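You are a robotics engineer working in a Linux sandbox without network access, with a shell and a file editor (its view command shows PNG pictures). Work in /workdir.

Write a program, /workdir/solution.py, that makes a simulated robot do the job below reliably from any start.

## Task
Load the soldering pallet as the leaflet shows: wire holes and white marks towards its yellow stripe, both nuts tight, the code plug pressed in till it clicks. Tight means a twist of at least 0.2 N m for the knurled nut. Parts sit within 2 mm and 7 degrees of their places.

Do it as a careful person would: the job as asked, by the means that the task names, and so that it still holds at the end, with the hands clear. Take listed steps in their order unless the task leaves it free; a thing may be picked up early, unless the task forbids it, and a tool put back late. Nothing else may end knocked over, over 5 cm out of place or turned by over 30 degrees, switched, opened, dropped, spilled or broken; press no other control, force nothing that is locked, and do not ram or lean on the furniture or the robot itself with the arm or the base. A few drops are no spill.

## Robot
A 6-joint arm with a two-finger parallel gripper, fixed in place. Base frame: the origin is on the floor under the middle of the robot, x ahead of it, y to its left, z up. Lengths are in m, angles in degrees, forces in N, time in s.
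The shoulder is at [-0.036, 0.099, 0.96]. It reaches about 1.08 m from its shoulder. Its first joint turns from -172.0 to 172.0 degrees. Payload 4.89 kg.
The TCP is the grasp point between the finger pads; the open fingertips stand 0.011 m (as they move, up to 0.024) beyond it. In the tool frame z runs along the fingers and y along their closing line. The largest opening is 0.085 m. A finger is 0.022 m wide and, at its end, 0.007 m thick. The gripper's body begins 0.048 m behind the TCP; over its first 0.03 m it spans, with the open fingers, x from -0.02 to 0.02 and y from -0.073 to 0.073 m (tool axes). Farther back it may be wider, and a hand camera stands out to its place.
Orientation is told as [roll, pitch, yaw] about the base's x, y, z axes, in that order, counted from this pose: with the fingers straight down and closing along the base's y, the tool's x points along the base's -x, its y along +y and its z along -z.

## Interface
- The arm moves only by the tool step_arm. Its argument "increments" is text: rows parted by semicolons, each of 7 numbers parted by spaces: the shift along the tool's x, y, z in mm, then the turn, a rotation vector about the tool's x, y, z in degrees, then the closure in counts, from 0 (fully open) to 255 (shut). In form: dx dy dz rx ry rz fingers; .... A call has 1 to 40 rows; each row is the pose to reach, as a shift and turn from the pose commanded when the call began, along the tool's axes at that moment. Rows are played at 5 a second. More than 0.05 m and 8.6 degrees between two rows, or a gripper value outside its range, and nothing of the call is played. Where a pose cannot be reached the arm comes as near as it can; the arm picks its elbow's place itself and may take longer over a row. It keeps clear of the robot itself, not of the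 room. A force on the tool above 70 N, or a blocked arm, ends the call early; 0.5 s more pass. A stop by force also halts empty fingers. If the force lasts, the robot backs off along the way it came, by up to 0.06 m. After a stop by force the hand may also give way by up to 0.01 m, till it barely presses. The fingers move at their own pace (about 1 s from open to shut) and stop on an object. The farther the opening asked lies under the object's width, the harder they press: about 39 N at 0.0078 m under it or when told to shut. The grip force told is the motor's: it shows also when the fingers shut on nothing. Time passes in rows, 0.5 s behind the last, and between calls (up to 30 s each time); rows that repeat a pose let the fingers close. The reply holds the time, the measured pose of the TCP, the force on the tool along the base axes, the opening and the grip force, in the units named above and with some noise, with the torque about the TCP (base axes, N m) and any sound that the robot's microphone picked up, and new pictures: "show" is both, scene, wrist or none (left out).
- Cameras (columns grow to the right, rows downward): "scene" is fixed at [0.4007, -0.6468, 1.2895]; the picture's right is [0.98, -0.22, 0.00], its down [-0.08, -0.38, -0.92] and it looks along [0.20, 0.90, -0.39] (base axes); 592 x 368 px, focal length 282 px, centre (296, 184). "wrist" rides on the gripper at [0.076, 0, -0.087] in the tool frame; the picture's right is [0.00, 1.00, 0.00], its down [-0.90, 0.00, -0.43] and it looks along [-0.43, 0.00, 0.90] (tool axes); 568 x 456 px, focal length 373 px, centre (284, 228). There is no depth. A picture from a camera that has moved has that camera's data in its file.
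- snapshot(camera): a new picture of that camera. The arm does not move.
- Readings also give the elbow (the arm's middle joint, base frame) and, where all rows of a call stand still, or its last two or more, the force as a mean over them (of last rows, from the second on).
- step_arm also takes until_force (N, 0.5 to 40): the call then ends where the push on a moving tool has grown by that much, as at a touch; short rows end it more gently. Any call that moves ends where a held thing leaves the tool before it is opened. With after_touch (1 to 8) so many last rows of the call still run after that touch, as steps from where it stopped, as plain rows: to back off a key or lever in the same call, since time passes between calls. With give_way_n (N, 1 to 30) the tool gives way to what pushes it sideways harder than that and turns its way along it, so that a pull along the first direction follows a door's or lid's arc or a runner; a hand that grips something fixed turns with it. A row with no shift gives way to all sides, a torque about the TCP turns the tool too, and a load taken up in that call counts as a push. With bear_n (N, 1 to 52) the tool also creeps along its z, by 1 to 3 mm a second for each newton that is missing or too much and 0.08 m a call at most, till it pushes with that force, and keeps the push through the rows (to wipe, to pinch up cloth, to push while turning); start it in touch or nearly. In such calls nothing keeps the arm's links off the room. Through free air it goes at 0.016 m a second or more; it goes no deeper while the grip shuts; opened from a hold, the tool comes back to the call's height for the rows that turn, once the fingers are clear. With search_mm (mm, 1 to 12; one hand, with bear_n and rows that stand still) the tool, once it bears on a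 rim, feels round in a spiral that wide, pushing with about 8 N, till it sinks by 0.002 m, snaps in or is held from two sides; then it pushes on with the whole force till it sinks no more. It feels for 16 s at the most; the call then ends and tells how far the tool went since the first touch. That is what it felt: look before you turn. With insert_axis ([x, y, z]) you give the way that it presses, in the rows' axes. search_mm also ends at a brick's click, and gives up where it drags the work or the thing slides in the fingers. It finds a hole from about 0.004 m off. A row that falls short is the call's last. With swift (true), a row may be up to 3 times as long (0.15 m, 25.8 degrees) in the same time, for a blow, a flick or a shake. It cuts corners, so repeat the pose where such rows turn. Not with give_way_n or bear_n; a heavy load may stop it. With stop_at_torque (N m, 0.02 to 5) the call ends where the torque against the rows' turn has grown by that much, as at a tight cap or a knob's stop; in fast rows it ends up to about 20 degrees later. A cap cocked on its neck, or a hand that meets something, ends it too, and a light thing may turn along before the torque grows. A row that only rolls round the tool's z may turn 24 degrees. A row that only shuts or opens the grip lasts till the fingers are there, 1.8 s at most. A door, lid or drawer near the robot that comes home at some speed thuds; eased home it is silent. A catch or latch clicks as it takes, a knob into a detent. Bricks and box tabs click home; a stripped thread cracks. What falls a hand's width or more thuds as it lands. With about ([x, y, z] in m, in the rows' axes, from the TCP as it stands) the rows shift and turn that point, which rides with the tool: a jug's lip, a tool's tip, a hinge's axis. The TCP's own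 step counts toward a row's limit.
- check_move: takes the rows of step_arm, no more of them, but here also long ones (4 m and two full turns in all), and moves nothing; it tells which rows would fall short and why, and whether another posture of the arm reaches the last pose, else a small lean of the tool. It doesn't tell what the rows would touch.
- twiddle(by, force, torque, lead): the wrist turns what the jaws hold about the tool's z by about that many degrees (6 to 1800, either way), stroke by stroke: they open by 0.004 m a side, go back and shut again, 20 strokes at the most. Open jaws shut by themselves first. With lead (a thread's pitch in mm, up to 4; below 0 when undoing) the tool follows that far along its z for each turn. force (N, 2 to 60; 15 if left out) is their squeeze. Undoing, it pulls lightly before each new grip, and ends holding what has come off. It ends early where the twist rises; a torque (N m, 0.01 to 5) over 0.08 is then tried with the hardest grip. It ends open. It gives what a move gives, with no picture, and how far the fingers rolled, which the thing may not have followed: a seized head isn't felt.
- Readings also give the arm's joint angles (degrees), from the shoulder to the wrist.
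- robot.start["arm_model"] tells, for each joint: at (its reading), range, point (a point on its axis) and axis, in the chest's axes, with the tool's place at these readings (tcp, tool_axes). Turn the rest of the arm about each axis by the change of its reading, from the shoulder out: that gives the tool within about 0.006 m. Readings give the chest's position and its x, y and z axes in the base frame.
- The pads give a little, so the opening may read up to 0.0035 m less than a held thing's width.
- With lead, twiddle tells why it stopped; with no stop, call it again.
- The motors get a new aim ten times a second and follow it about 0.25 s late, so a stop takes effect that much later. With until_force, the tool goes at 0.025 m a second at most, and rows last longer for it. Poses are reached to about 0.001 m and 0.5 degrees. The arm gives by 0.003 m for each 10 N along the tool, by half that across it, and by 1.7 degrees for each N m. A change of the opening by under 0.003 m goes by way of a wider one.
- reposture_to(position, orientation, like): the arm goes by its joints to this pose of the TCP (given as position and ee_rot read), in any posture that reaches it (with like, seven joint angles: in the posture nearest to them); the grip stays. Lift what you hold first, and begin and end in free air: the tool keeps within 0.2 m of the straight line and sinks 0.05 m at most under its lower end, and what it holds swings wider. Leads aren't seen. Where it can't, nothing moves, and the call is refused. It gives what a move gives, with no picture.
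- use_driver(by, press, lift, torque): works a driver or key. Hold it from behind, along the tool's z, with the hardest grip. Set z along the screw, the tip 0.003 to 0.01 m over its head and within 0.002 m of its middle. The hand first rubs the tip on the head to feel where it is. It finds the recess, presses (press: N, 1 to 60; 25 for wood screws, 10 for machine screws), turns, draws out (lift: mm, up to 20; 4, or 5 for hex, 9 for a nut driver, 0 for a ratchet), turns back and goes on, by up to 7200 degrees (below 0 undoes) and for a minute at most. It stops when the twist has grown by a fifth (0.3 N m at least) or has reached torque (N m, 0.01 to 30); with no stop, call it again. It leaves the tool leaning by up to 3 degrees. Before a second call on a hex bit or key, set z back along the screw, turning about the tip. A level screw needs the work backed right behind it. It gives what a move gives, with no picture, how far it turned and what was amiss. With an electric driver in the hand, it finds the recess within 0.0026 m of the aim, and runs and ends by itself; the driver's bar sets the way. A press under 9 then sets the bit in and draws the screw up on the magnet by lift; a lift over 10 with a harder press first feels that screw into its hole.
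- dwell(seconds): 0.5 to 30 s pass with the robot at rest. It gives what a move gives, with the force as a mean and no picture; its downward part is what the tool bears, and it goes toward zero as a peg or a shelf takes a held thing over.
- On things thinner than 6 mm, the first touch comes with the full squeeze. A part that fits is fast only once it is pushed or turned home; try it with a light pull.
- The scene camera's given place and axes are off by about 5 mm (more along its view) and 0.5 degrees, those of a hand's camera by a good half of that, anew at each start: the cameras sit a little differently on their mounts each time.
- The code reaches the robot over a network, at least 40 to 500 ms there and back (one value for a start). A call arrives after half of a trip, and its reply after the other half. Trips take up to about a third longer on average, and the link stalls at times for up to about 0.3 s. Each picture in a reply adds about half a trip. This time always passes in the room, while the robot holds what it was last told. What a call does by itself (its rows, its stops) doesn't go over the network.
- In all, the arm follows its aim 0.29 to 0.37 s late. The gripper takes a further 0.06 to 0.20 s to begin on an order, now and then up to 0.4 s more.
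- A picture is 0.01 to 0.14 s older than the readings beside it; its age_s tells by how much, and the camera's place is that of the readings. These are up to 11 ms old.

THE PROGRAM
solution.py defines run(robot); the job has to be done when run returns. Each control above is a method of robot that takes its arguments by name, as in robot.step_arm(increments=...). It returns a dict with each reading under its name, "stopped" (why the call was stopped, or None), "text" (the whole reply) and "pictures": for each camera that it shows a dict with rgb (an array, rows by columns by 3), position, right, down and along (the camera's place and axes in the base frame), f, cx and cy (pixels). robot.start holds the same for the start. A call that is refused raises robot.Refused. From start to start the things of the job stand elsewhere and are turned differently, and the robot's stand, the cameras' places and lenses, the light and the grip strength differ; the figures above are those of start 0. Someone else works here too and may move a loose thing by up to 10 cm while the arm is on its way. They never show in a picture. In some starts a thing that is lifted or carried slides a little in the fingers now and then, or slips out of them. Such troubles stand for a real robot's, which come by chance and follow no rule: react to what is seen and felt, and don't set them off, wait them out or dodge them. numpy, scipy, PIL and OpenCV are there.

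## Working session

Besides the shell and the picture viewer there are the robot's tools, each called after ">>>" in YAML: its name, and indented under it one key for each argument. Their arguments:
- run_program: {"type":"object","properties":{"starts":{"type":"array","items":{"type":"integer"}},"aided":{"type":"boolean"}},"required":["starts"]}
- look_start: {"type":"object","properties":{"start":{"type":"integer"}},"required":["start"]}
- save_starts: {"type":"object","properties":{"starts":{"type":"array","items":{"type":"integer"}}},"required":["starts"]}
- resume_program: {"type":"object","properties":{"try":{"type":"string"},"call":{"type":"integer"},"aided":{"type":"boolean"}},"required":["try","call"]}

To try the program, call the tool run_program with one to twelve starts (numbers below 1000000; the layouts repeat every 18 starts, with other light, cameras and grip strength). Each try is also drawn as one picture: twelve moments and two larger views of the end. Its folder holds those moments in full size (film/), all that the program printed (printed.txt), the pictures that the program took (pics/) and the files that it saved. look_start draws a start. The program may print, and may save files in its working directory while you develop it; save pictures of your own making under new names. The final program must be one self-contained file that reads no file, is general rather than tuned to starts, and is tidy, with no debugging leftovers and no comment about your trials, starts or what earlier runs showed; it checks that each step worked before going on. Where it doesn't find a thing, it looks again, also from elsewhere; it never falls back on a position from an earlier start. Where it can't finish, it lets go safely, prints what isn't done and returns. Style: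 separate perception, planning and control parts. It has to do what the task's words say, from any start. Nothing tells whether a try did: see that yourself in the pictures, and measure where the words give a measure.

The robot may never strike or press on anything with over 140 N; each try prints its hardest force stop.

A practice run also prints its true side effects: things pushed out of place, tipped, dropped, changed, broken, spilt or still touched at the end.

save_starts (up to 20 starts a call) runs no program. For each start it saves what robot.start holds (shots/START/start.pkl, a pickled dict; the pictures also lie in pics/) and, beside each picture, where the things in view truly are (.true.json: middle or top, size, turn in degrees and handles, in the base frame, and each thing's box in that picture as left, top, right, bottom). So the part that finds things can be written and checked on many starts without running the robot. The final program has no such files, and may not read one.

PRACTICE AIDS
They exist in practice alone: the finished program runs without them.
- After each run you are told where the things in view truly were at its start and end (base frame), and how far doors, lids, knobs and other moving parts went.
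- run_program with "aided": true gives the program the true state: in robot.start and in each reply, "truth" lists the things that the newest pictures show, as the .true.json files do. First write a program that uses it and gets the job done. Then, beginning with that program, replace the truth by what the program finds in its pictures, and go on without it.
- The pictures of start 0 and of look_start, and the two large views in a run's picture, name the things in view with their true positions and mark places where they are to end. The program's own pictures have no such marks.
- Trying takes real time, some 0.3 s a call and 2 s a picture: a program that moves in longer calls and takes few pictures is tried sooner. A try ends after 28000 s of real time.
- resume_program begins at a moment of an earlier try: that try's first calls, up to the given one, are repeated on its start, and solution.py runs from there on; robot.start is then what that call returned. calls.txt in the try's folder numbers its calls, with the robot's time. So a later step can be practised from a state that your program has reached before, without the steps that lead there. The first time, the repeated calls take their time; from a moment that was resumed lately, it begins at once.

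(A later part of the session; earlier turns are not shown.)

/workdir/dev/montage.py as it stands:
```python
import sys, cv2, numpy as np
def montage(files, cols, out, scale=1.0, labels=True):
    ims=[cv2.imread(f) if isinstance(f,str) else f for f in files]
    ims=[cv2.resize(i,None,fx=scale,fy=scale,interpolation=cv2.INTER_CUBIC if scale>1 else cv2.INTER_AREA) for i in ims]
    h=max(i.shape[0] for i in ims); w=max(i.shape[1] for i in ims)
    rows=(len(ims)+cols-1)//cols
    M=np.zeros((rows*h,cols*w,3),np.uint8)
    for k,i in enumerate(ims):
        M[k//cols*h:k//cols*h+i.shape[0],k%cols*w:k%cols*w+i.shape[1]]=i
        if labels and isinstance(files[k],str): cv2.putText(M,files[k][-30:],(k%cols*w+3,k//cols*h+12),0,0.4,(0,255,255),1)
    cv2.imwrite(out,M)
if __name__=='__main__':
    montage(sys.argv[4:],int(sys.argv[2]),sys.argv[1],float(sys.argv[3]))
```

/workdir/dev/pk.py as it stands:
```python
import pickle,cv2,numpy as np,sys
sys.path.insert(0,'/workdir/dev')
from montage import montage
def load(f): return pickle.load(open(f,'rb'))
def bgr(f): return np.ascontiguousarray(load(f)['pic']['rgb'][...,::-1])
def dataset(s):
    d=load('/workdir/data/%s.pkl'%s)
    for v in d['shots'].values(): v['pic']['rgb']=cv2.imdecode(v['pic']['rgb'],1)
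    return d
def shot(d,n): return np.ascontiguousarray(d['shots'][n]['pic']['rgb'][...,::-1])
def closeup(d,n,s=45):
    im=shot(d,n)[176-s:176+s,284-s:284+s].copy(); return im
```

>>> run_program:
  starts: [26,27,28,29,30,31,33,34]
  aided: true

```text
start 26: the program ran to its end; ended at 215 s after 54 calls; force stops 0; side effects: none; picture: runs/010_start26/film.png
truly, at the start (base frame, m): cube relay middle [0.516, 0.474, 0.751], turned -57.0 degrees; relay board middle [0.607, 0.564, 0.754], turned -96.0 degrees; relay board middle [0.598, 0.484, 0.754], turned 84.0 degrees; screw terminal middle [0.524, 0.71, 0.751], turned 89.0 degrees; relay board middle [0.59, 0.404, 0.754], turned -96.0 degrees; clamp bar middle [0.693, 0.299, 0.761], turned 0.0 degrees; knurled nut middle [0.789, 0.201, 0.75], turned 117.0 degrees; code plug middle [0.599, 0.148, 0.757], turned -168.0 degrees; red board tray middle [0.035, 0.83, 0.766], turned 0.0 degrees
truly, at the end (base frame, m): cube relay middle [0.516, 0.474, 0.751], turned -57.0 degrees; relay board middle [0.607, 0.564, 0.754], turned -96.0 degrees; relay board middle [0.598, 0.484, 0.754], turned 84.0 degrees; relay board middle [0.59, 0.404, 0.754], turned -96.0 degrees; clamp bar middle [0.693, 0.299, 0.761], turned 0.0 degrees; knurled nut middle [0.633, 0.368, 0.746], turned 50.0 degrees; knurled nut middle [0.789, 0.201, 0.75], turned 117.0 degrees; code plug middle [0.599, 0.148, 0.757], turned -168.0 degrees; soldering pallet middle [0.725, 0.485, 0.766], turned -90.0 degrees; clamp parts block middle [0.657, 0.262, 0.747], turned -91.0 degrees; small board rest middle [0.598, 0.484, 0.746], turned -96.0 degrees; board case middle [0.805, 0.11, 0.748], turned -6.0 degrees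; plug carton middle [0.542, 0.125, 0.748], turned -85.0 degrees; leaflet middle [1.008, 0.485, 0.873], turned -92.0 degrees; blue mailer left inner wall middle [0.635, 0.073, 0.741], turned to 0.0 degrees (shut 90.0, open 0.0); blue mailer left wall top middle [0.635, 0.041, 0.741], turned to 0.0 degrees (shut 90.0, open 0.0)
truly, parts that move: blue mailer left inner wall turns from 90 (shut) to 0 (open) degrees: 0 at the start, 0 to 0 on the way, 0 at the end; blue mailer left wall top turns from 90 (shut) to 0 (open) degrees: 0 at the start, 0 to 0 on the way, 0 at the end; blue mailer left outer wall turns from 90 (shut) to 0 (open) degrees: -0 at the start, -0 to -0 on the way, -0 at the end; blue mailer left front ear turns from 90 (shut) to 0 (open) degrees: -0 at the start, -0 to -0 on the way, -0 at the end; blue mailer left back ear turns from 90 (shut) to 0 (open) degrees: 0 at the start, 0 to 0 on the way, 0 at the end; blue mailer left lid wing turns from 90 (shut) to 0 (open) degrees: 0 at the start, 0 to 0 on the way, 0 at the end; blue mailer lid turns from 90 (shut) to 0 (open) degrees: -0 at the start, -0 to -0 on the way, -0 at the end; blue mailer front wall turns from 90 (shut) to 0 (open) degrees: 0 at the start, 0 to 0 on the way, 0 at the end
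pallet [0.726 0.487 0.74 ] [103. 278.] 0
leaflets [([0.282, -0.002, 0.133], -92.0)]
{'screw terminal': 3, 'cube relay': 3, 'relay board': 3, 'knurled nut': 2, 'code plug': 1, 'clamp bar': 1}

start 27: the program ran to its end; ended at 226 s after 54 calls; force stops 0; side effects: none; picture: runs/010_start27/film.png
truly, at the start (base frame, m): cube relay middle [0.546, 0.625, 0.759], turned -160.0 degrees; relay board middle [0.455, 0.503, 0.754], turned -88.0 degrees; screw terminal middle [0.385, 0.701, 0.751], turned -16.0 degrees; cube relay middle [0.381, 0.583, 0.751], turned -180.0 degrees; relay board middle [0.458, 0.423, 0.754], turned 92.0 degrees; cube relay middle [0.361, 0.521, 0.751], turned -111.0 degrees; relay board middle [0.461, 0.343, 0.754], turned -88.0 degrees; clamp bar middle [0.454, 0.353, 0.761], turned -107.0 degrees; knurled nut middle [0.539, 0.119, 0.746], turned 131.0 degrees; red board tray middle [-0.115, 0.78, 0.766], turned 0.0 degrees
truly, at the end (base frame, m): relay board middle [0.455, 0.503, 0.754], turned -88.0 degrees; relay board middle [0.458, 0.423, 0.754], turned 92.0 degrees; relay board middle [0.461, 0.343, 0.754], turned -88.0 degrees; clamp bar middle [0.454, 0.353, 0.761], turned -107.0 degrees; knurled nut middle [0.539, 0.119, 0.746], turned 131.0 degrees; small board rest middle [0.458, 0.423, 0.746], turned -88.0 degrees; soldering pallet middle [0.575, 0.435, 0.766], turned -90.0 degrees; clamp parts block middle [0.556, 0.201, 0.747], turned -88.0 degrees; flat parts block middle [0.525, 0.647, 0.744], turned -92.0 degrees; leaflet middle [0.819, 0.43, 0.873], turned -89.0 degrees; plug carton middle [0.392, 0.075, 0.748], turned -85.0 degrees; blue mailer left inner wall middle [0.485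, 0.023, 0.741], turned to 0.0 degrees (shut 90.0, open 0.0)
truly, parts that move: blue mailer left inner wall turns from 90 (shut) to 0 (open) degrees: 0 at the start, 0 to 0 on the way, 0 at the end; blue mailer left wall top turns from 90 (shut) to 0 (open) degrees: 0 at the start, 0 to 0 on the way, 0 at the end; blue mailer left outer wall turns from 90 (shut) to 0 (open) degrees: -0 at the start, -0 to -0 on the way, -0 at the end; blue mailer left front ear turns from 90 (shut) to 0 (open) degrees: -0 at the start, -0 to -0 on the way, -0 at the end; blue mailer left back ear turns from 90 (shut) to 0 (open) degrees: 0 at the start, 0 to 0 on the way, 0 at the end; blue mailer left lid wing turns from 90 (shut) to 0 (open) degrees: 0 at the start, 0 to 0 on the way, 0 at the end; blue mailer back wall turns from 90 (shut) to 0 (open) degrees: -0 at the start, -0 to -0 on the way, -0 at the end; blue mailer lid turns from 90 (shut) to 0 (open) degrees: -0 at the start, -0 to -0 on the way, -0 at the end
pallet [0.576 0.437 0.74 ] [278. 100.] 90
leaflets [([0.243, -0.007, 0.133], -89.0)]
{'screw terminal': 3, 'cube relay': 3, 'relay board': 3, 'knurled nut': 2, 'code plug': 1, 'clamp bar': 1}

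start 28: the program ran to its end; ended at 232 s after 54 calls; force stops 0; side effects: none; picture: runs/010_start28/film.png
truly, at the start (base frame, m): screw terminal middle [0.539, 0.725, 0.751], turned 158.0 degrees; cube relay middle [0.468, 0.578, 0.751], turned -34.0 degrees; relay board middle [0.466, 0.486, 0.754], turned -89.0 degrees; screw terminal middle [0.407, 0.66, 0.751], turned 44.0 degrees; cube relay middle [0.724, 0.51, 0.751], turned -29.0 degrees; relay board middle [0.467, 0.406, 0.754], turned 91.0 degrees; screw terminal middle [0.408, 0.558, 0.751], turned 120.0 degrees; cube relay middle [0.499, 0.725, 0.751], turned -74.0 degrees; relay board middle [0.468, 0.326, 0.754], turned -89.0 degrees; clamp bar middle [0.563, 0.096, 0.756], turned 86.0 degrees; knurled nut middle [0.716, 0.267, 0.75], turned -115.0 degrees; knurled nut middle [0.485, 0.471, 0.761], turned 60.0 degrees; code plug middle [0.72, 0.442, 0.757], turned -161.0 degrees; clamp parts block middle [0.562, 0.223, 0.747], turned -90.0 degrees; plug carton middle [0.442, 0.075, 0.748], turned -85.0 degrees; blue mailer left inner wall middle [0.535, 0.023, 0.742], turned to -0.0 degrees (shut 90.0, open 0.0)
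truly, at the end (base frame, m): screw terminal middle [0.539, 0.725, 0.751], turned 158.0 degrees; cube relay middle [0.468, 0.578, 0.751], turned -34.0 degrees; relay board middle [0.466, 0.486, 0.754], turned -89.0 degrees; screw terminal middle [0.407, 0.66, 0.751], turned 44.0 degrees; cube relay middle [0.724, 0.51, 0.751], turned -29.0 degrees; relay board middle [0.467, 0.406, 0.754], turned 91.0 degrees; screw terminal middle [0.408, 0.558, 0.751], turned 120.0 degrees; cube relay middle [0.499, 0.725, 0.751], turned -74.0 degrees; relay board middle [0.468, 0.326, 0.754], turned -89.0 degrees; clamp bar middle [0.563, 0.096, 0.756], turned 86.0 degrees; knurled nut middle [0.485, 0.471, 0.761], turned 60.0 degrees; code plug middle [0.72, 0.442, 0.757], turned -161.0 degrees; clamp parts block middle [0.562, 0.223, 0.747], turned -90.0 degrees; plug carton middle [0.442, 0.075, 0.748], turned -85.0 degrees; blue mailer left inner wall middle [0.535, 0.023, 0.742], turned to -0.0 degrees (shut 90.0, open 0.0); board case middle [0.705, 0.06, 0.748], turned -6.0 degrees
truly, parts that move: blue mailer left inner wall turns from 90 (shut) to 0 (open) degrees: -0 at the start, -0 to -0 on the way, -0 at the end; blue mailer left wall top turns from 90 (shut) to 0 (open) degrees: 0 at the start, 0 to 0 on the way, 0 at the end
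pallet [0.624 0.439 0.74 ] [277. 101.] 90
leaflets [([0.249, 0.02, 0.133], -95.0)]
{'screw terminal': 3, 'cube relay': 3, 'relay board': 3, 'knurled nut': 2, 'code plug': 1, 'clamp bar': 1}

start 29: the program ran to its end; ended at 230 s after 54 calls; force stops 0; side effects: none; picture: runs/010_start29/film.png
truly, at the start (base frame, m): screw terminal middle [0.456, 0.362, 0.751], turned 30.0 degrees; cube relay middle [0.484, 0.543, 0.751], turned 100.0 degrees; relay board middle [0.535, 0.415, 0.754], turned -90.0 degrees; screw terminal middle [0.774, 0.411, 0.751], turned -27.0 degrees; cube relay middle [0.451, 0.46, 0.751], turned -75.0 degrees; relay board middle [0.535, 0.335, 0.754], turned 90.0 degrees; screw terminal middle [0.476, 0.581, 0.751], turned 176.0 degrees; cube relay middle [0.562, 0.556, 0.759], turned -169.0 degrees; relay board middle [0.535, 0.255, 0.754], turned -90.0 degrees; clamp bar middle [0.72, 0.099, 0.761], turned -1.0 degrees; knurled nut middle [0.506, 0.068, 0.761], turned 165.0 degrees; knurled nut middle [0.713, 0.039, 0.746], turned 17.0 degrees; code plug middle [0.596, 0.245, 0.757], turned -12.0 degrees; small board rest middle [0.535, 0.335, 0.746], turned -90.0 degrees; flat parts block middle [0.636, 0.553, 0.744], turned -89.0 degrees; soldering pallet middle [0.675, 0.335, 0.766], turned -90.0 degrees
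truly, at the end (base frame, m): screw terminal middle [0.456, 0.362, 0.751], turned 30.0 degrees; relay board middle [0.535, 0.415, 0.754], turned -90.0 degrees; screw terminal middle [0.774, 0.411, 0.751], turned -27.0 degrees; cube relay middle [0.451, 0.46, 0.751], turned -75.0 degrees; relay board middle [0.535, 0.335, 0.754], turned 90.0 degrees; cube relay middle [0.562, 0.556, 0.759], turned -169.0 degrees; relay board middle [0.535, 0.255, 0.754], turned -90.0 degrees; clamp bar middle [0.72, 0.099, 0.761], turned -1.0 degrees; knurled nut middle [0.506, 0.068, 0.761], turned 165.0 degrees; knurled nut middle [0.713, 0.039, 0.746], turned 17.0 degrees; code plug middle [0.596, 0.245, 0.757], turned -12.0 degrees; clamp parts block middle [0.625, 0.11, 0.747], turned -90.0 degrees; soldering pallet middle [0.675, 0.335, 0.766], turned -90.0 degrees; board case middle [0.755, -0.04, 0.748], turned -6.0 degrees; leaflet middle [0.93, 0.366, 0.873], turned -94.0 degrees; small board rest middle [0.535, 0.335, 0.746], turned -90.0 degrees
truly, parts that move: blue mailer left inner wall turns from 90 (shut) to 0 (open) degrees: 0 at the start, 0 to 0 on the way, 0 at the end; blue mailer left wall top turns from 90 (shut) to 0 (open) degrees: 0 at the start, 0 to 0 on the way, 0 at the end; blue mailer left outer wall turns from 90 (shut) to 0 (open) degrees: -0 at the start, -0 to -0 on the way, -0 at the end; blue mailer left back ear turns from 90 (shut) to 0 (open) degrees: 0 at the start, 0 to 0 on the way, 0 at the end; blue mailer left front ear turns from 90 (shut) to 0 (open) degrees: -0 at the start, -0 to -0 on the way, -0 at the end; blue mailer left lid wing turns from 90 (shut) to 0 (open) degrees: 0 at the start, 0 to 0 on the way, 0 at the end
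pallet [0.672 0.338 0.74 ] [104. 280.] 0
leaflets [([0.258, 0.028, 0.133], -94.0)]
{'screw terminal': 3, 'cube relay': 3, 'relay board': 3, 'knurled nut': 2, 'code plug': 1, 'clamp bar': 1}

start 30: the program ran to its end; ended at 227 s after 54 calls; force stops 0; side effects: none; picture: runs/010_start30/film.png
truly, at the start (base frame, m): screw terminal middle [0.448, 0.489, 0.759], turned 64.0 degrees; cube relay middle [0.356, 0.535, 0.751], turned 90.0 degrees; relay board middle [0.425, 0.375, 0.754], turned -89.0 degrees; screw terminal middle [0.438, 0.434, 0.751], turned -64.0 degrees; cube relay middle [0.36, 0.418, 0.751], turned -86.0 degrees; relay board middle [0.426, 0.295, 0.754], turned 91.0 degrees; screw terminal middle [0.523, 0.472, 0.759], turned 57.0 degrees; cube relay middle [0.481, 0.532, 0.759], turned 175.0 degrees; relay board middle [0.426, 0.215, 0.754], turned -89.0 degrees; clamp bar middle [0.444, 0.221, 0.761], turned -84.0 degrees; knurled nut middle [0.399, -0.042, 0.762], turned 26.0 degrees; knurled nut middle [0.464, 0.001, 0.746], turned 144.0 degrees; code plug middle [0.495, 0.17, 0.757], turned 143.0 degrees; soldering pallet middle [0.575, 0.285, 0.766], turned -90.0 degrees; small board rest middle [0.426, 0.295, 0.746], turned -89.0 degrees; flat parts block middle [0.505, 0.507, 0.744], turned -90.0 degrees
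truly, at the end (base frame, m): screw terminal middle [0.448, 0.489, 0.759], turned 64.0 degrees; cube relay middle [0.356, 0.535, 0.751], turned 90.0 degrees; relay board middle [0.425, 0.375, 0.754], turned -89.0 degrees; screw terminal middle [0.438, 0.434, 0.751], turned -64.0 degrees; cube relay middle [0.36, 0.418, 0.751], turned -86.0 degrees; relay board middle [0.426, 0.295, 0.754], turned 91.0 degrees; screw terminal middle [0.523, 0.472, 0.759], turned 57.0 degrees; cube relay middle [0.481, 0.532, 0.759], turned 175.0 degrees; relay board middle [0.426, 0.215, 0.754], turned -89.0 degrees; clamp bar middle [0.444, 0.221, 0.761], turned -84.0 degrees; knurled nut middle [0.399, -0.042, 0.762], turned 26.0 degrees; knurled nut middle [0.464, 0.001, 0.746], turned 144.0 degrees; code plug middle [0.495, 0.17, 0.757], turned 143.0 degrees; small board rest middle [0.426, 0.295, 0.746], turned -89.0 degrees; soldering pallet middle [0.575, 0.285, 0.766], turned -90.0 degrees; flat parts block middle [0.505, 0.507, 0.744], turned -90.0 degrees
truly, parts that move: blue mailer left inner wall turns from 90 (shut) to 0 (open) degrees: 0 at the start, 0 to 0 on the way, 0 at the end; blue mailer left wall top turns from 90 (shut) to 0 (open) degrees: 0 at the start, 0 to 0 on the way, 0 at the end
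pallet [0.573 0.287 0.74 ] [ 99. 279.] 0
leaflets [([0.21, -0.036, 0.133], -91.0)]
{'screw terminal': 3, 'cube relay': 3, 'relay board': 3, 'knurled nut': 2, 'code plug': 1, 'clamp bar': 1}

start 31: the program ran to its end; ended at 215 s after 54 calls; force stops 0; side effects: none; picture: runs/010_start31/film.png
truly, at the start (base frame, m): screw terminal middle [0.722, 0.677, 0.751], turned -56.0 degrees; cube relay middle [0.407, 0.625, 0.751], turned 127.0 degrees; relay board middle [0.485, 0.465, 0.754], turned -90.0 degrees; screw terminal middle [0.728, 0.556, 0.751], turned 113.0 degrees; cube relay middle [0.409, 0.344, 0.751], turned 127.0 degrees; relay board middle [0.485, 0.385, 0.754], turned 90.0 degrees; screw terminal middle [0.733, 0.476, 0.751], turned 54.0 degrees; cube relay middle [0.729, 0.367, 0.751], turned 173.0 degrees; relay board middle [0.485, 0.305, 0.754], turned -90.0 degrees; clamp bar middle [0.583, 0.194, 0.761], turned 5.0 degrees; knurled nut middle [0.489, 0.064, 0.746], turned -56.0 degrees; knurled nut middle [0.545, 0.366, 0.746], turned -85.0 degrees; code plug middle [0.403, 0.215, 0.757], turned 132.0 degrees; small board rest middle [0.485, 0.385, 0.746], turned -90.0 degrees
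truly, at the end (base frame, m): relay board middle [0.485, 0.465, 0.754], turned -90.0 degrees; relay board middle [0.485, 0.385, 0.754], turned 90.0 degrees; relay board middle [0.485, 0.305, 0.754], turned -90.0 degrees; clamp bar middle [0.583, 0.194, 0.761], turned 5.0 degrees; knurled nut middle [0.489, 0.064, 0.746], turned -56.0 degrees; knurled nut middle [0.545, 0.366, 0.746], turned -85.0 degrees; code plug middle [0.403, 0.215, 0.757], turned 132.0 degrees; clamp parts block middle [0.58, 0.166, 0.747], turned -85.0 degrees; soldering pallet middle [0.625, 0.385, 0.766], turned -90.0 degrees; small board rest middle [0.485, 0.385, 0.746], turned -90.0 degrees; leaflet middle [0.866, 0.376, 0.873], turned -89.0 degrees; plug carton middle [0.442, 0.025, 0.748], turned -85.0 degrees; board case middle [0.705, 0.01, 0.748], turned -6.0 degrees; blue mailer left inner wall middle [0.535, -0.027, 0.741], turned to 0.0 degrees (shut 90.0, open 0.0); flat parts block middle [0.555, 0.607, 0.744], turned -90.0 degrees; blue mailer left wall top middle [0.535, -0.059, 0.741], turned to 0.0 degrees (shut 90.0, open 0.0)
truly, parts that move: blue mailer left inner wall turns from 90 (shut) to 0 (open) degrees: 0 at the start, 0 to 0 on the way, 0 at the end; blue mailer left wall top turns from 90 (shut) to 0 (open) degrees: 0 at the start, 0 to 0 on the way, 0 at the end; blue mailer left outer wall turns from 90 (shut) to 0 (open) degrees: -0 at the start, -0 to -0 on the way, -0 at the end; blue mailer left front ear turns from 90 (shut) to 0 (open) degrees: -0 at the start, -0 to -0 on the way, -0 at the end; blue mailer left back ear turns from 90 (shut) to 0 (open) degrees: 0 at the start, 0 to 0 on the way, 0 at the end; blue mailer left lid wing turns from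 90 (shut) to 0 (open) degrees: 0 at the start, 0 to 0 on the way, 0 at the end; blue mailer back wall turns from 90 (shut) to 0 (open) degrees: -0 at the start, -0 to -0 on the way, -0 at the end; blue mailer lid turns from 90 (shut) to 0 (open) degrees: -0 at the start, -0 to -0 on the way, -0 at the end
pallet [0.621 0.386 0.74 ] [ 99. 276.] 0
leaflets [([0.245, -0.01, 0.133], -89.0)]
{'screw terminal': 3, 'cube relay': 3, 'relay board': 3, 'knurled nut': 2, 'code plug': 1, 'clamp bar': 1}

start 33: the program ran to its end; ended at 245 s after 54 calls; force stops 0; side effects: none; picture: runs/010_start33/film.png
truly, at the start (base frame, m): relay board middle [0.534, 0.417, 0.754], turned -80.0 degrees; relay board middle [0.548, 0.339, 0.754], turned 100.0 degrees; cube relay middle [0.777, 0.29, 0.751], turned -75.0 degrees; relay board middle [0.568, 0.217, 0.752], turned 101.0 degrees; clamp bar middle [0.666, 0.122, 0.761], turned -6.0 degrees; knurled nut middle [0.584, 0.21, 0.746], turned -65.0 degrees; knurled nut middle [0.775, 0.385, 0.746], turned 87.0 degrees; code plug middle [0.791, 0.195, 0.757], turned -26.0 degrees; clamp parts block middle [0.657, 0.094, 0.747], turned -96.0 degrees; plug carton middle [0.492, -0.025, 0.748], turned -85.0 degrees; small board rest middle [0.548, 0.339, 0.746], turned -80.0 degrees; blue mailer left inner wall middle [0.585, -0.077, 0.741], turned to 0.0 degrees (shut 90.0, open 0.0); soldering pallet middle [0.675, 0.335, 0.766], turned -90.0 degrees; blue mailer left wall top middle [0.585, -0.109, 0.741], turned to 0.0 degrees (shut 90.0, open 0.0); board case middle [0.755, -0.04, 0.748], turned -6.0 degrees; blue mailer left outer wall middle [0.585, -0.142, 0.741], turned to -0.0 degrees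 (shut 90.0, open 0.0)
truly, at the end (base frame, m): relay board middle [0.534, 0.417, 0.754], turned -80.0 degrees; relay board middle [0.548, 0.339, 0.754], turned 100.0 degrees; relay board middle [0.568, 0.217, 0.752], turned 101.0 degrees; clamp bar middle [0.666, 0.122, 0.761], turned -6.0 degrees; knurled nut middle [0.584, 0.21, 0.746], turned -65.0 degrees; clamp parts block middle [0.657, 0.094, 0.747], turned -96.0 degrees; soldering pallet middle [0.675, 0.335, 0.766], turned -90.0 degrees; small board rest middle [0.548, 0.339, 0.746], turned -80.0 degrees; board case middle [0.755, -0.04, 0.748], turned -6.0 degrees; plug carton middle [0.492, -0.025, 0.748], turned -85.0 degrees; leaflet middle [0.938, 0.387, 0.873], turned -86.0 degrees; blue mailer left inner wall middle [0.585, -0.077, 0.741], turned to 0.0 degrees (shut 90.0, open 0.0); blue mailer left wall top middle [0.585, -0.109, 0.741], turned to 0.0 degrees (shut 90.0, open 0.0); blue mailer left back ear middle [0.67, -0.15, 0.741], turned to 0.0 degrees (shut 90.0, open 0.0); blue mailer left outer wall middle [0.585, -0.142, 0.741], turned to -0.0 degrees (shut 90.0, open 0.0); flat parts block middle [0.606, 0.571, 0.744], turned -91.0 degrees
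truly, parts that move: blue mailer left inner wall turns from 90 (shut) to 0 (open) degrees: 0 at the start, 0 to 0 on the way, 0 at the end; blue mailer left wall top turns from 90 (shut) to 0 (open) degrees: 0 at the start, 0 to 0 on the way, 0 at the end; blue mailer left outer wall turns from 90 (shut) to 0 (open) degrees: -0 at the start, -0 to -0 on the way, -0 at the end; blue mailer left front ear turns from 90 (shut) to 0 (open) degrees: -0 at the start, -0 to -0 on the way, -0 at the end; blue mailer left back ear turns from 90 (shut) to 0 (open) degrees: 0 at the start, 0 to 0 on the way, 0 at the end; blue mailer left lid wing turns from 90 (shut) to 0 (open) degrees: 0 at the start, 0 to 0 on the way, 0 at the end
pallet [0.675 0.335 0.74 ] [101. 280.] 0
leaflets [([0.263, 0.052, 0.133], -86.0)]
{'screw terminal': 3, 'cube relay': 3, 'relay board': 3, 'knurled nut': 2, 'code plug': 1, 'clamp bar': 1}

start 34: the program ran to its end; ended at 221 s after 54 calls; force stops 0; side effects: none; picture: runs/010_start34/film.png
truly, at the start (base frame, m): screw terminal middle [0.588, 0.409, 0.751], turned -175.0 degrees; relay board middle [0.493, 0.429, 0.754], turned -85.0 degrees; screw terminal middle [0.45, 0.592, 0.751], turned -32.0 degrees; cube relay middle [0.554, 0.594, 0.759], turned 41.0 degrees; relay board middle [0.499, 0.35, 0.754], turned 95.0 degrees; relay board middle [0.506, 0.27, 0.754], turned -85.0 degrees; clamp bar middle [0.526, 0.224, 0.761], turned 91.0 degrees; knurled nut middle [0.713, 0.093, 0.746], turned 36.0 degrees; knurled nut middle [0.613, 0.085, 0.746], turned -131.0 degrees; code plug middle [0.588, 0.25, 0.757], turned -102.0 degrees; blue mailer left front ear middle [0.5, -0.1, 0.741], turned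 to -0.0 degrees (shut 90.0, open 0.0); blue mailer left outer wall middle [0.585, -0.092, 0.741], turned to -0.0 degrees (shut 90.0, open 0.0); blue mailer left wall top middle [0.585, -0.059, 0.741], turned to 0.0 degrees (shut 90.0, open 0.0); blue mailer left inner wall middle [0.585, -0.027, 0.741], turned to 0.0 degrees (shut 90.0, open 0.0); plug carton middle [0.492, 0.025, 0.748], turned -85.0 degrees; blue mailer front wall middle [0.499, -0.215, 0.741], turned to 0.0 degrees (shut 90.0, open 0.0)
truly, at the end (base frame, m): screw terminal middle [0.588, 0.409, 0.751], turned -175.0 degrees; relay board middle [0.493, 0.429, 0.754], turned -85.0 degrees; screw terminal middle [0.45, 0.592, 0.751], turned -32.0 degrees; cube relay middle [0.554, 0.594, 0.759], turned 41.0 degrees; relay board middle [0.499, 0.35, 0.754], turned 95.0 degrees; relay board middle [0.506, 0.27, 0.754], turned -85.0 degrees; clamp bar middle [0.526, 0.224, 0.761], turned 91.0 degrees; knurled nut middle [0.713, 0.093, 0.746], turned 36.0 degrees; knurled nut middle [0.613, 0.085, 0.746], turned -131.0 degrees; code plug middle [0.588, 0.25, 0.757], turned -102.0 degrees; small board rest middle [0.499, 0.35, 0.746], turned -85.0 degrees; clamp parts block middle [0.625, 0.16, 0.747], turned -90.0 degrees; soldering pallet middle [0.675, 0.385, 0.766], turned -90.0 degrees; plug carton middle [0.492, 0.025, 0.748], turned -85.0 degrees; flat parts block middle [0.58, 0.597, 0.744], turned -91.0 degrees; blue mailer left inner wall middle [0.585, -0.027, 0.741], turned to 0.0 degrees (shut 90.0, open 0.0)
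truly, parts that move: blue mailer left front ear turns from 90 (shut) to 0 (open) degrees: -0 at the start, -0 to -0 on the way, -0 at the end; blue mailer left outer wall turns from 90 (shut) to 0 (open) degrees: -0 at the start, -0 to -0 on the way, -0 at the end; blue mailer left wall top turns from 90 (shut) to 0 (open) degrees: 0 at the start, 0 to 0 on the way, 0 at the end; blue mailer left inner wall turns from 90 (shut) to 0 (open) degrees: 0 at the start, 0 to 0 on the way, 0 at the end; blue mailer front wall turns from 90 (shut) to 0 (open) degrees: 0 at the start, 0 to 0 on the way, 0 at the end; blue mailer left back ear turns from 90 (shut) to 0 (open) degrees: 0 at the start, 0 to 0 on the way, 0 at the end; blue mailer left lid wing turns from 90 (shut) to 0 (open) degrees: 0 at the start, 0 to 0 on the way, 0 at the end
pallet [0.677 0.385 0.74 ] [280. 103.] 90
leaflets [([0.249, 0.003, 0.133], -85.0)]
{'screw terminal': 3, 'cube relay': 3, 'relay board': 3, 'knurled nut': 2, 'code plug': 1, 'clamp bar': 1}
```

```bash
cd /workdir; for s in 26 27 28 29 30 31 33 34; do cp runs/010_start$s/data.pkl data/$s.pkl; done; ls data
python3 - <<'E'
import sys; sys.path.insert(0,'dev')
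from pk import *
ims=[]
for s,n in ((20,'nut'),(33,'nut'),(18,'nut'),(27,'nut'),(21,'nut'),(19,'nut')):
    d=dataset(s)
    ims+= [closeup(d,'%s%d_%d'%(n,i,k),70) for i in range(2) for k in range(3)]
montage([cv2.rotate(i,cv2.ROTATE_180) for i in ims],6,'view/a.png',1.7)
E
```

```text
14.pkl
17.pkl
18.pkl
19.pkl
20.pkl
21.pkl
22.pkl
23.pkl
24.pkl
25.pkl
26.pkl
27.pkl
28.pkl
29.pkl
30.pkl
31.pkl
33.pkl
34.pkl
```

View /workdir/view/a.png

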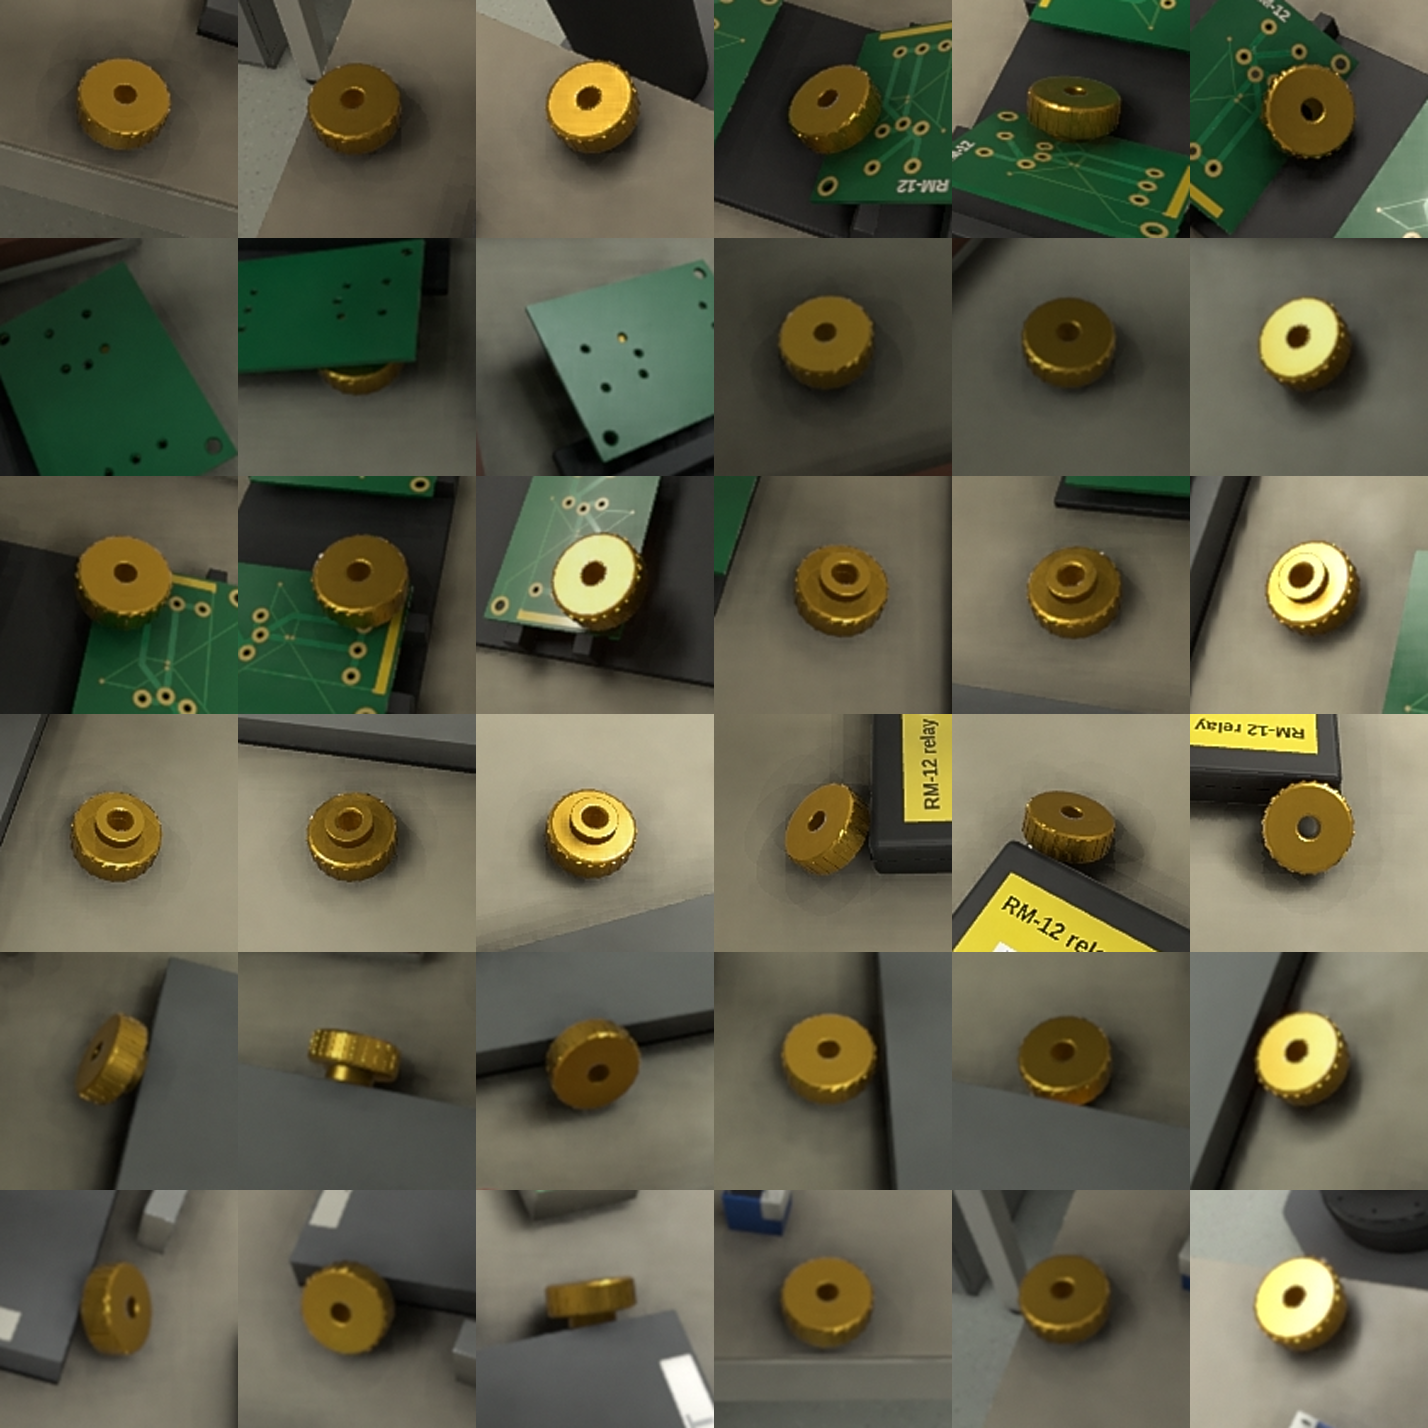

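```bash
cd /workdir
python3 - <<'E'
import sys; sys.path.insert(0,'dev')
from pk import *
S=[18,19,20,21,22,23,24,25,26,27,28,29,30,31,14,33,34,17]
ims=[]
for s in S:
    d=dataset(s); im=shot(d,'over0')[40:360].copy(); cv2.putText(im,str(s%18),(5,20),0,0.7,(0,255,255),2); ims.append(im)
montage(ims,3,'view/a.png',1)
E
```

```text
(no output)
```

View /workdir/view/a.png

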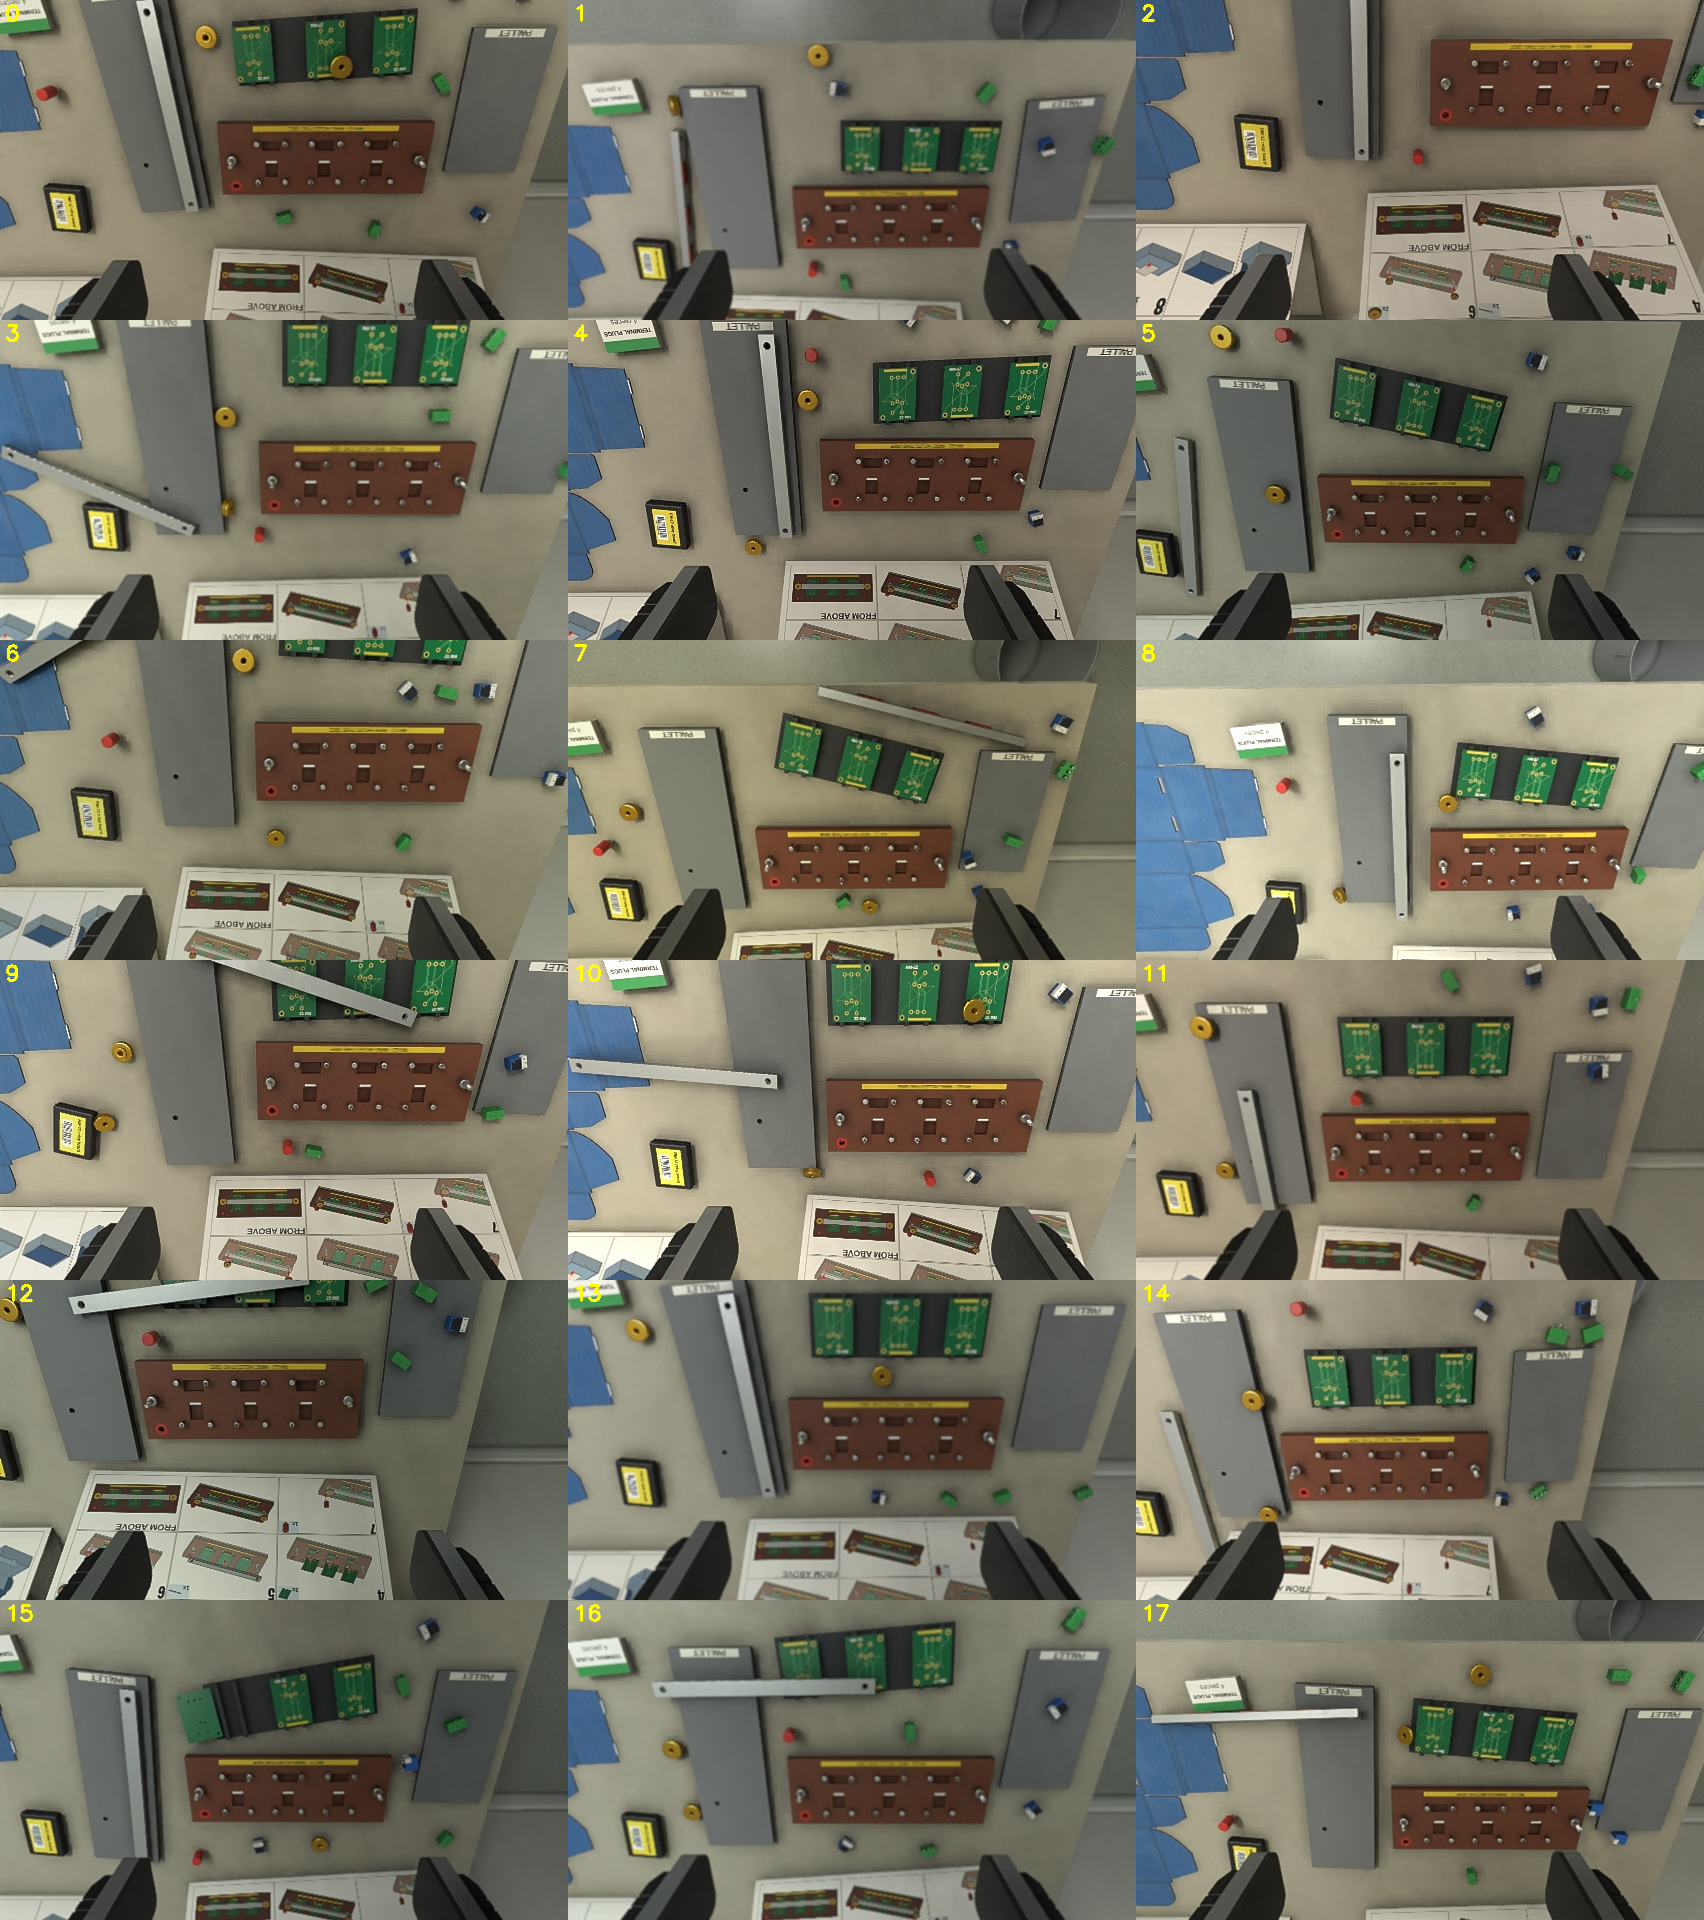

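```bash
cd /workdir; cat > dev/cstat.py <<'E'
import sys; sys.path.insert(0,'dev')
from pk import *
S=[18,19,20,21,22,23,24,25,26,27,28,29,30,31,14,33,34,17]
def proj(p,X):
    v=np.array([p['right'],p['down'],p['along']])@(np.array(X)-p['position']); return v[:2]/v[2]*p['f']+[283.5,227.5]
out={}
for s in S:
    d=dataset(s); P=d['P']; 
    g=np.array([[P[0]+dx,P[1]+dy,0.74] for dx in np.arange(-.22,.11,.01) for dy in np.arange(-.35,.3,.01)])
    tabs={}
    for n,v in d['shots'].items():
        p=v['pic']; uv=np.array([proj(p,x) for x in g[::3]]).round().astype(int); ok=(uv[:,0]>=0)&(uv[:,0]<568)&(uv[:,1]>=0)&(uv[:,1]<280)
        c=p['rgb'][uv[ok,1],uv[ok,0]].astype(float)+1
        if len(c)<30: continue
        ch=np.log(c[:,[0,2]]/c[:,[1]]); m=np.array([0.04,-0.2]) if n!='over0' and False else np.median(ch,0)
        if n=='over0':
            dd=np.linalg.norm(ch[:,None]-ch[None],axis=-1); m0=ch[np.argmax((dd<0.03).sum(1))]
        k=np.linalg.norm(ch-m0,axis=1)<0.05
        if k.sum()>10: tabs[n]=np.median(c[k],0)
    T=np.array(list(tabs.values())); wb=tabs['over0']/tabs['over0'].mean()
    print(s,'table',tabs['over0'],'lum range',T.mean(1).min().round(),T.mean(1).max().round(),'chroma sd',np.log(T[:,[0,2]]/T[:,[1]]).std(0).round(3))
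    pts=[]
    for t in d['truth']:
        c=np.array(t['centre']); 
        if 'yaw' not in t: continue
        a=np.radians(t['yaw']); ex=np.array([np.cos(a),np.sin(a),0]); ey=np.array([-np.sin(a),np.cos(a),0]); top=np.r_[c[:2],t['foot_top_z'][1]]
        if t['tilt']>3: continue
        n=t['name']
        if n=='screw terminal': pts.append((n,top-[0,0,.004]+ex*.004+ey*.002))
        if n=='cube relay': pts+= [('rblack',top-[0,0,.004]+ey*.002),('rwhite',top-[0,0,.004]-ey*.007+ex*.003),('rblue',c-[0,0,.006])]
        if n=='knurled nut': pts.append((n,top+ex*.008))
        if n=='code plug': pts.append((n,top))
        if n=='clamp bar': pts+=[(n,top+ex*k) for k in(-.08,0,.08)]
        if n=='relay board': pts.append((n,top+ex*.018-ey*.01))
        if n=='clamp parts block': pts.append(('block',top+ex*.03))
        if n=='small board rest': pts.append(('rest',c+ex*.04))
    pts+=[('pallet',P+[0,.036,.02]),('stripe',P+[-.045,.08,.02])]
    for n,v in d['shots'].items():
        if n not in tabs: continue
        for name,X in pts:
            u,w=proj(v['pic'],X).round().astype(int)
            if 2<u<566 and 2<w<270:
                if name=='rblue' and not n.startswith('relay'): continue
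                c=v['pic']['rgb'][w,u]/wb
                out.setdefault(name,[]).append(np.r_[c,tabs[n].mean(),n.startswith('survey')])
for k,v in out.items():
    v=np.array(v); c=v[:,:3]; L=c.mean(1)+8
    a=(c[:,0]-c[:,1])/np.sqrt(2)/L; b=(c[:,0]+c[:,1]-2*c[:,2])/np.sqrt(6)/L
    hue=np.degrees(np.arctan2(b,a)); m=np.degrees(np.arctan2(np.median(b),np.median(a))); hue=(hue-m+180)%360-180+m
    q=[5,25,50,75,95]
    print('%-15s'%k,'hue',np.percentile(hue,q).round(),'sat',np.percentile(np.hypot(a,b),q).round(2),'lum',np.percentile(c.mean(1)/v[:,3],q).round(2),'survey lum',np.percentile((c.mean(1)/v[:,3])[v[:,4]>0],[5,50,95]).round(2) if v[:,4].any() else '')
E
python3 dev/cstat.py
```

```text
18 table [118. 111.  91.] lum range 80.0 148.0 chroma sd [0.007 0.011]
19 table [126. 121. 105.] lum range 86.0 165.0 chroma sd [0.007 0.013]
20 table [127.5 118.   97.5] lum range 77.0 142.0 chroma sd [0.007 0.009]
21 table [136. 132. 110.] lum range 84.0 147.0 chroma sd [0.009 0.013]
22 table [124. 117.  98.] lum range 72.0 138.0 chroma sd [0.007 0.01 ]
23 table [107. 104.  88.] lum range 69.0 149.0 chroma sd [0.007 0.014]
24 table [136.  132.5 108. ] lum range 96.0 167.0 chroma sd [0.006 0.018]
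25 table [139.5 132.  100.5] lum range 79.0 147.0 chroma sd [0.008 0.014]
26 table [179. 173. 145.] lum range 76.0 173.0 chroma sd [0.007 0.012]
27 table [141. 135. 112.] lum range 94.0 166.0 chroma sd [0.009 0.015]
28 table [161.  152.  126.5] lum range 87.0 163.0 chroma sd [0.007 0.01 ]
29 table [132.5 122.5 100. ] lum range 82.0 160.0 chroma sd [0.007 0.015]
30 table [101. 101.  85.] lum range 71.0 147.0 chroma sd [0.008 0.011]
31 table [118. 116. 101.] lum range 80.0 150.0 chroma sd [0.007 0.011]
14 table [133. 128. 108.] lum range 93.0 184.0 chroma sd [0.009 0.018]
33 table [102.5 102.   88. ] lum range 72.0 122.0 chroma sd [0.009 0.012]
34 table [113. 112.  97.] lum range 69.0 127.0 chroma sd [0.006 0.012]
17 table [128. 124. 103.] lum range 85.0 142.0 chroma sd [0.006 0.011]
screw terminal  hue [163. 166. 167. 169. 177.] sat [0.29 0.44 0.53 0.57 0.61] lum [0.48 0.61 0.68 0.77 0.92] survey lum [0.57 0.7  0.9 ]
rblack          hue [-126. -110. -106. -102.  -95.] sat [0.05 0.08 0.1  0.11 0.13] lum [0.23 0.29 0.33 0.39 0.6 ] survey lum [0.26 0.34 0.55]
rwhite          hue [-125. -112. -108. -105. -100.] sat [0.02 0.07 0.08 0.1  0.14] lum [0.65 1.15 1.4  1.57 1.81] survey lum [0.91 1.48 1.85]
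relay board     hue [-181. -177. -176. -173. -139.] sat [0.15 0.37 0.52 0.62 0.75] lum [0.35 0.47 0.55 0.69 1.09] survey lum [0.41 0.52 0.95]
clamp bar       hue [-113. -110. -108. -106. -102.] sat [0.08 0.1  0.11 0.12 0.14] lum [0.9  1.13 1.34 1.54 1.86] survey lum [0.92 1.31 1.88]
knurled nut     hue [72. 74. 75. 76. 93.] sat [0.17 0.62 0.7  0.73 0.78] lum [0.44 0.63 0.81 0.99 1.56] survey lum [0.5  0.81 1.48]
code plug       hue [22. 28. 29. 30. 31.] sat [0.41 0.74 0.83 0.89 0.97] lum [0.55 0.67 0.75 0.89 1.12] survey lum [0.61 0.76 1.16]
block           hue [-113. -109. -108. -106. -103.] sat [0.1  0.11 0.12 0.12 0.13] lum [0.55 0.76 0.86 0.99 1.2 ] survey lum [0.65 0.86 1.16]
rest            hue [-132. -113. -109. -105. -100.] sat [0.09 0.11 0.12 0.13 0.14] lum [0.26 0.37 0.44 0.54 1.07] survey lum [0.31 0.44 0.67]
pallet          hue [34. 37. 39. 41. 43.] sat [0.26 0.31 0.36 0.4  0.42] lum [0.42 0.49 0.52 0.57 0.68] survey lum [0.46 0.53 0.7 ]
stripe          hue [41. 78. 81. 83. 83.] sat [0.28 0.51 0.61 0.68 0.74] lum [0.46 0.83 1.   1.11 1.28] survey lum [0.56 1.03 1.27]
rblue           hue [-133. -109. -108. -106. -101.] sat [0.04 0.09 0.32 0.66 0.77] lum [0.27 0.42 0.58 0.94 1.61] survey lum 
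```

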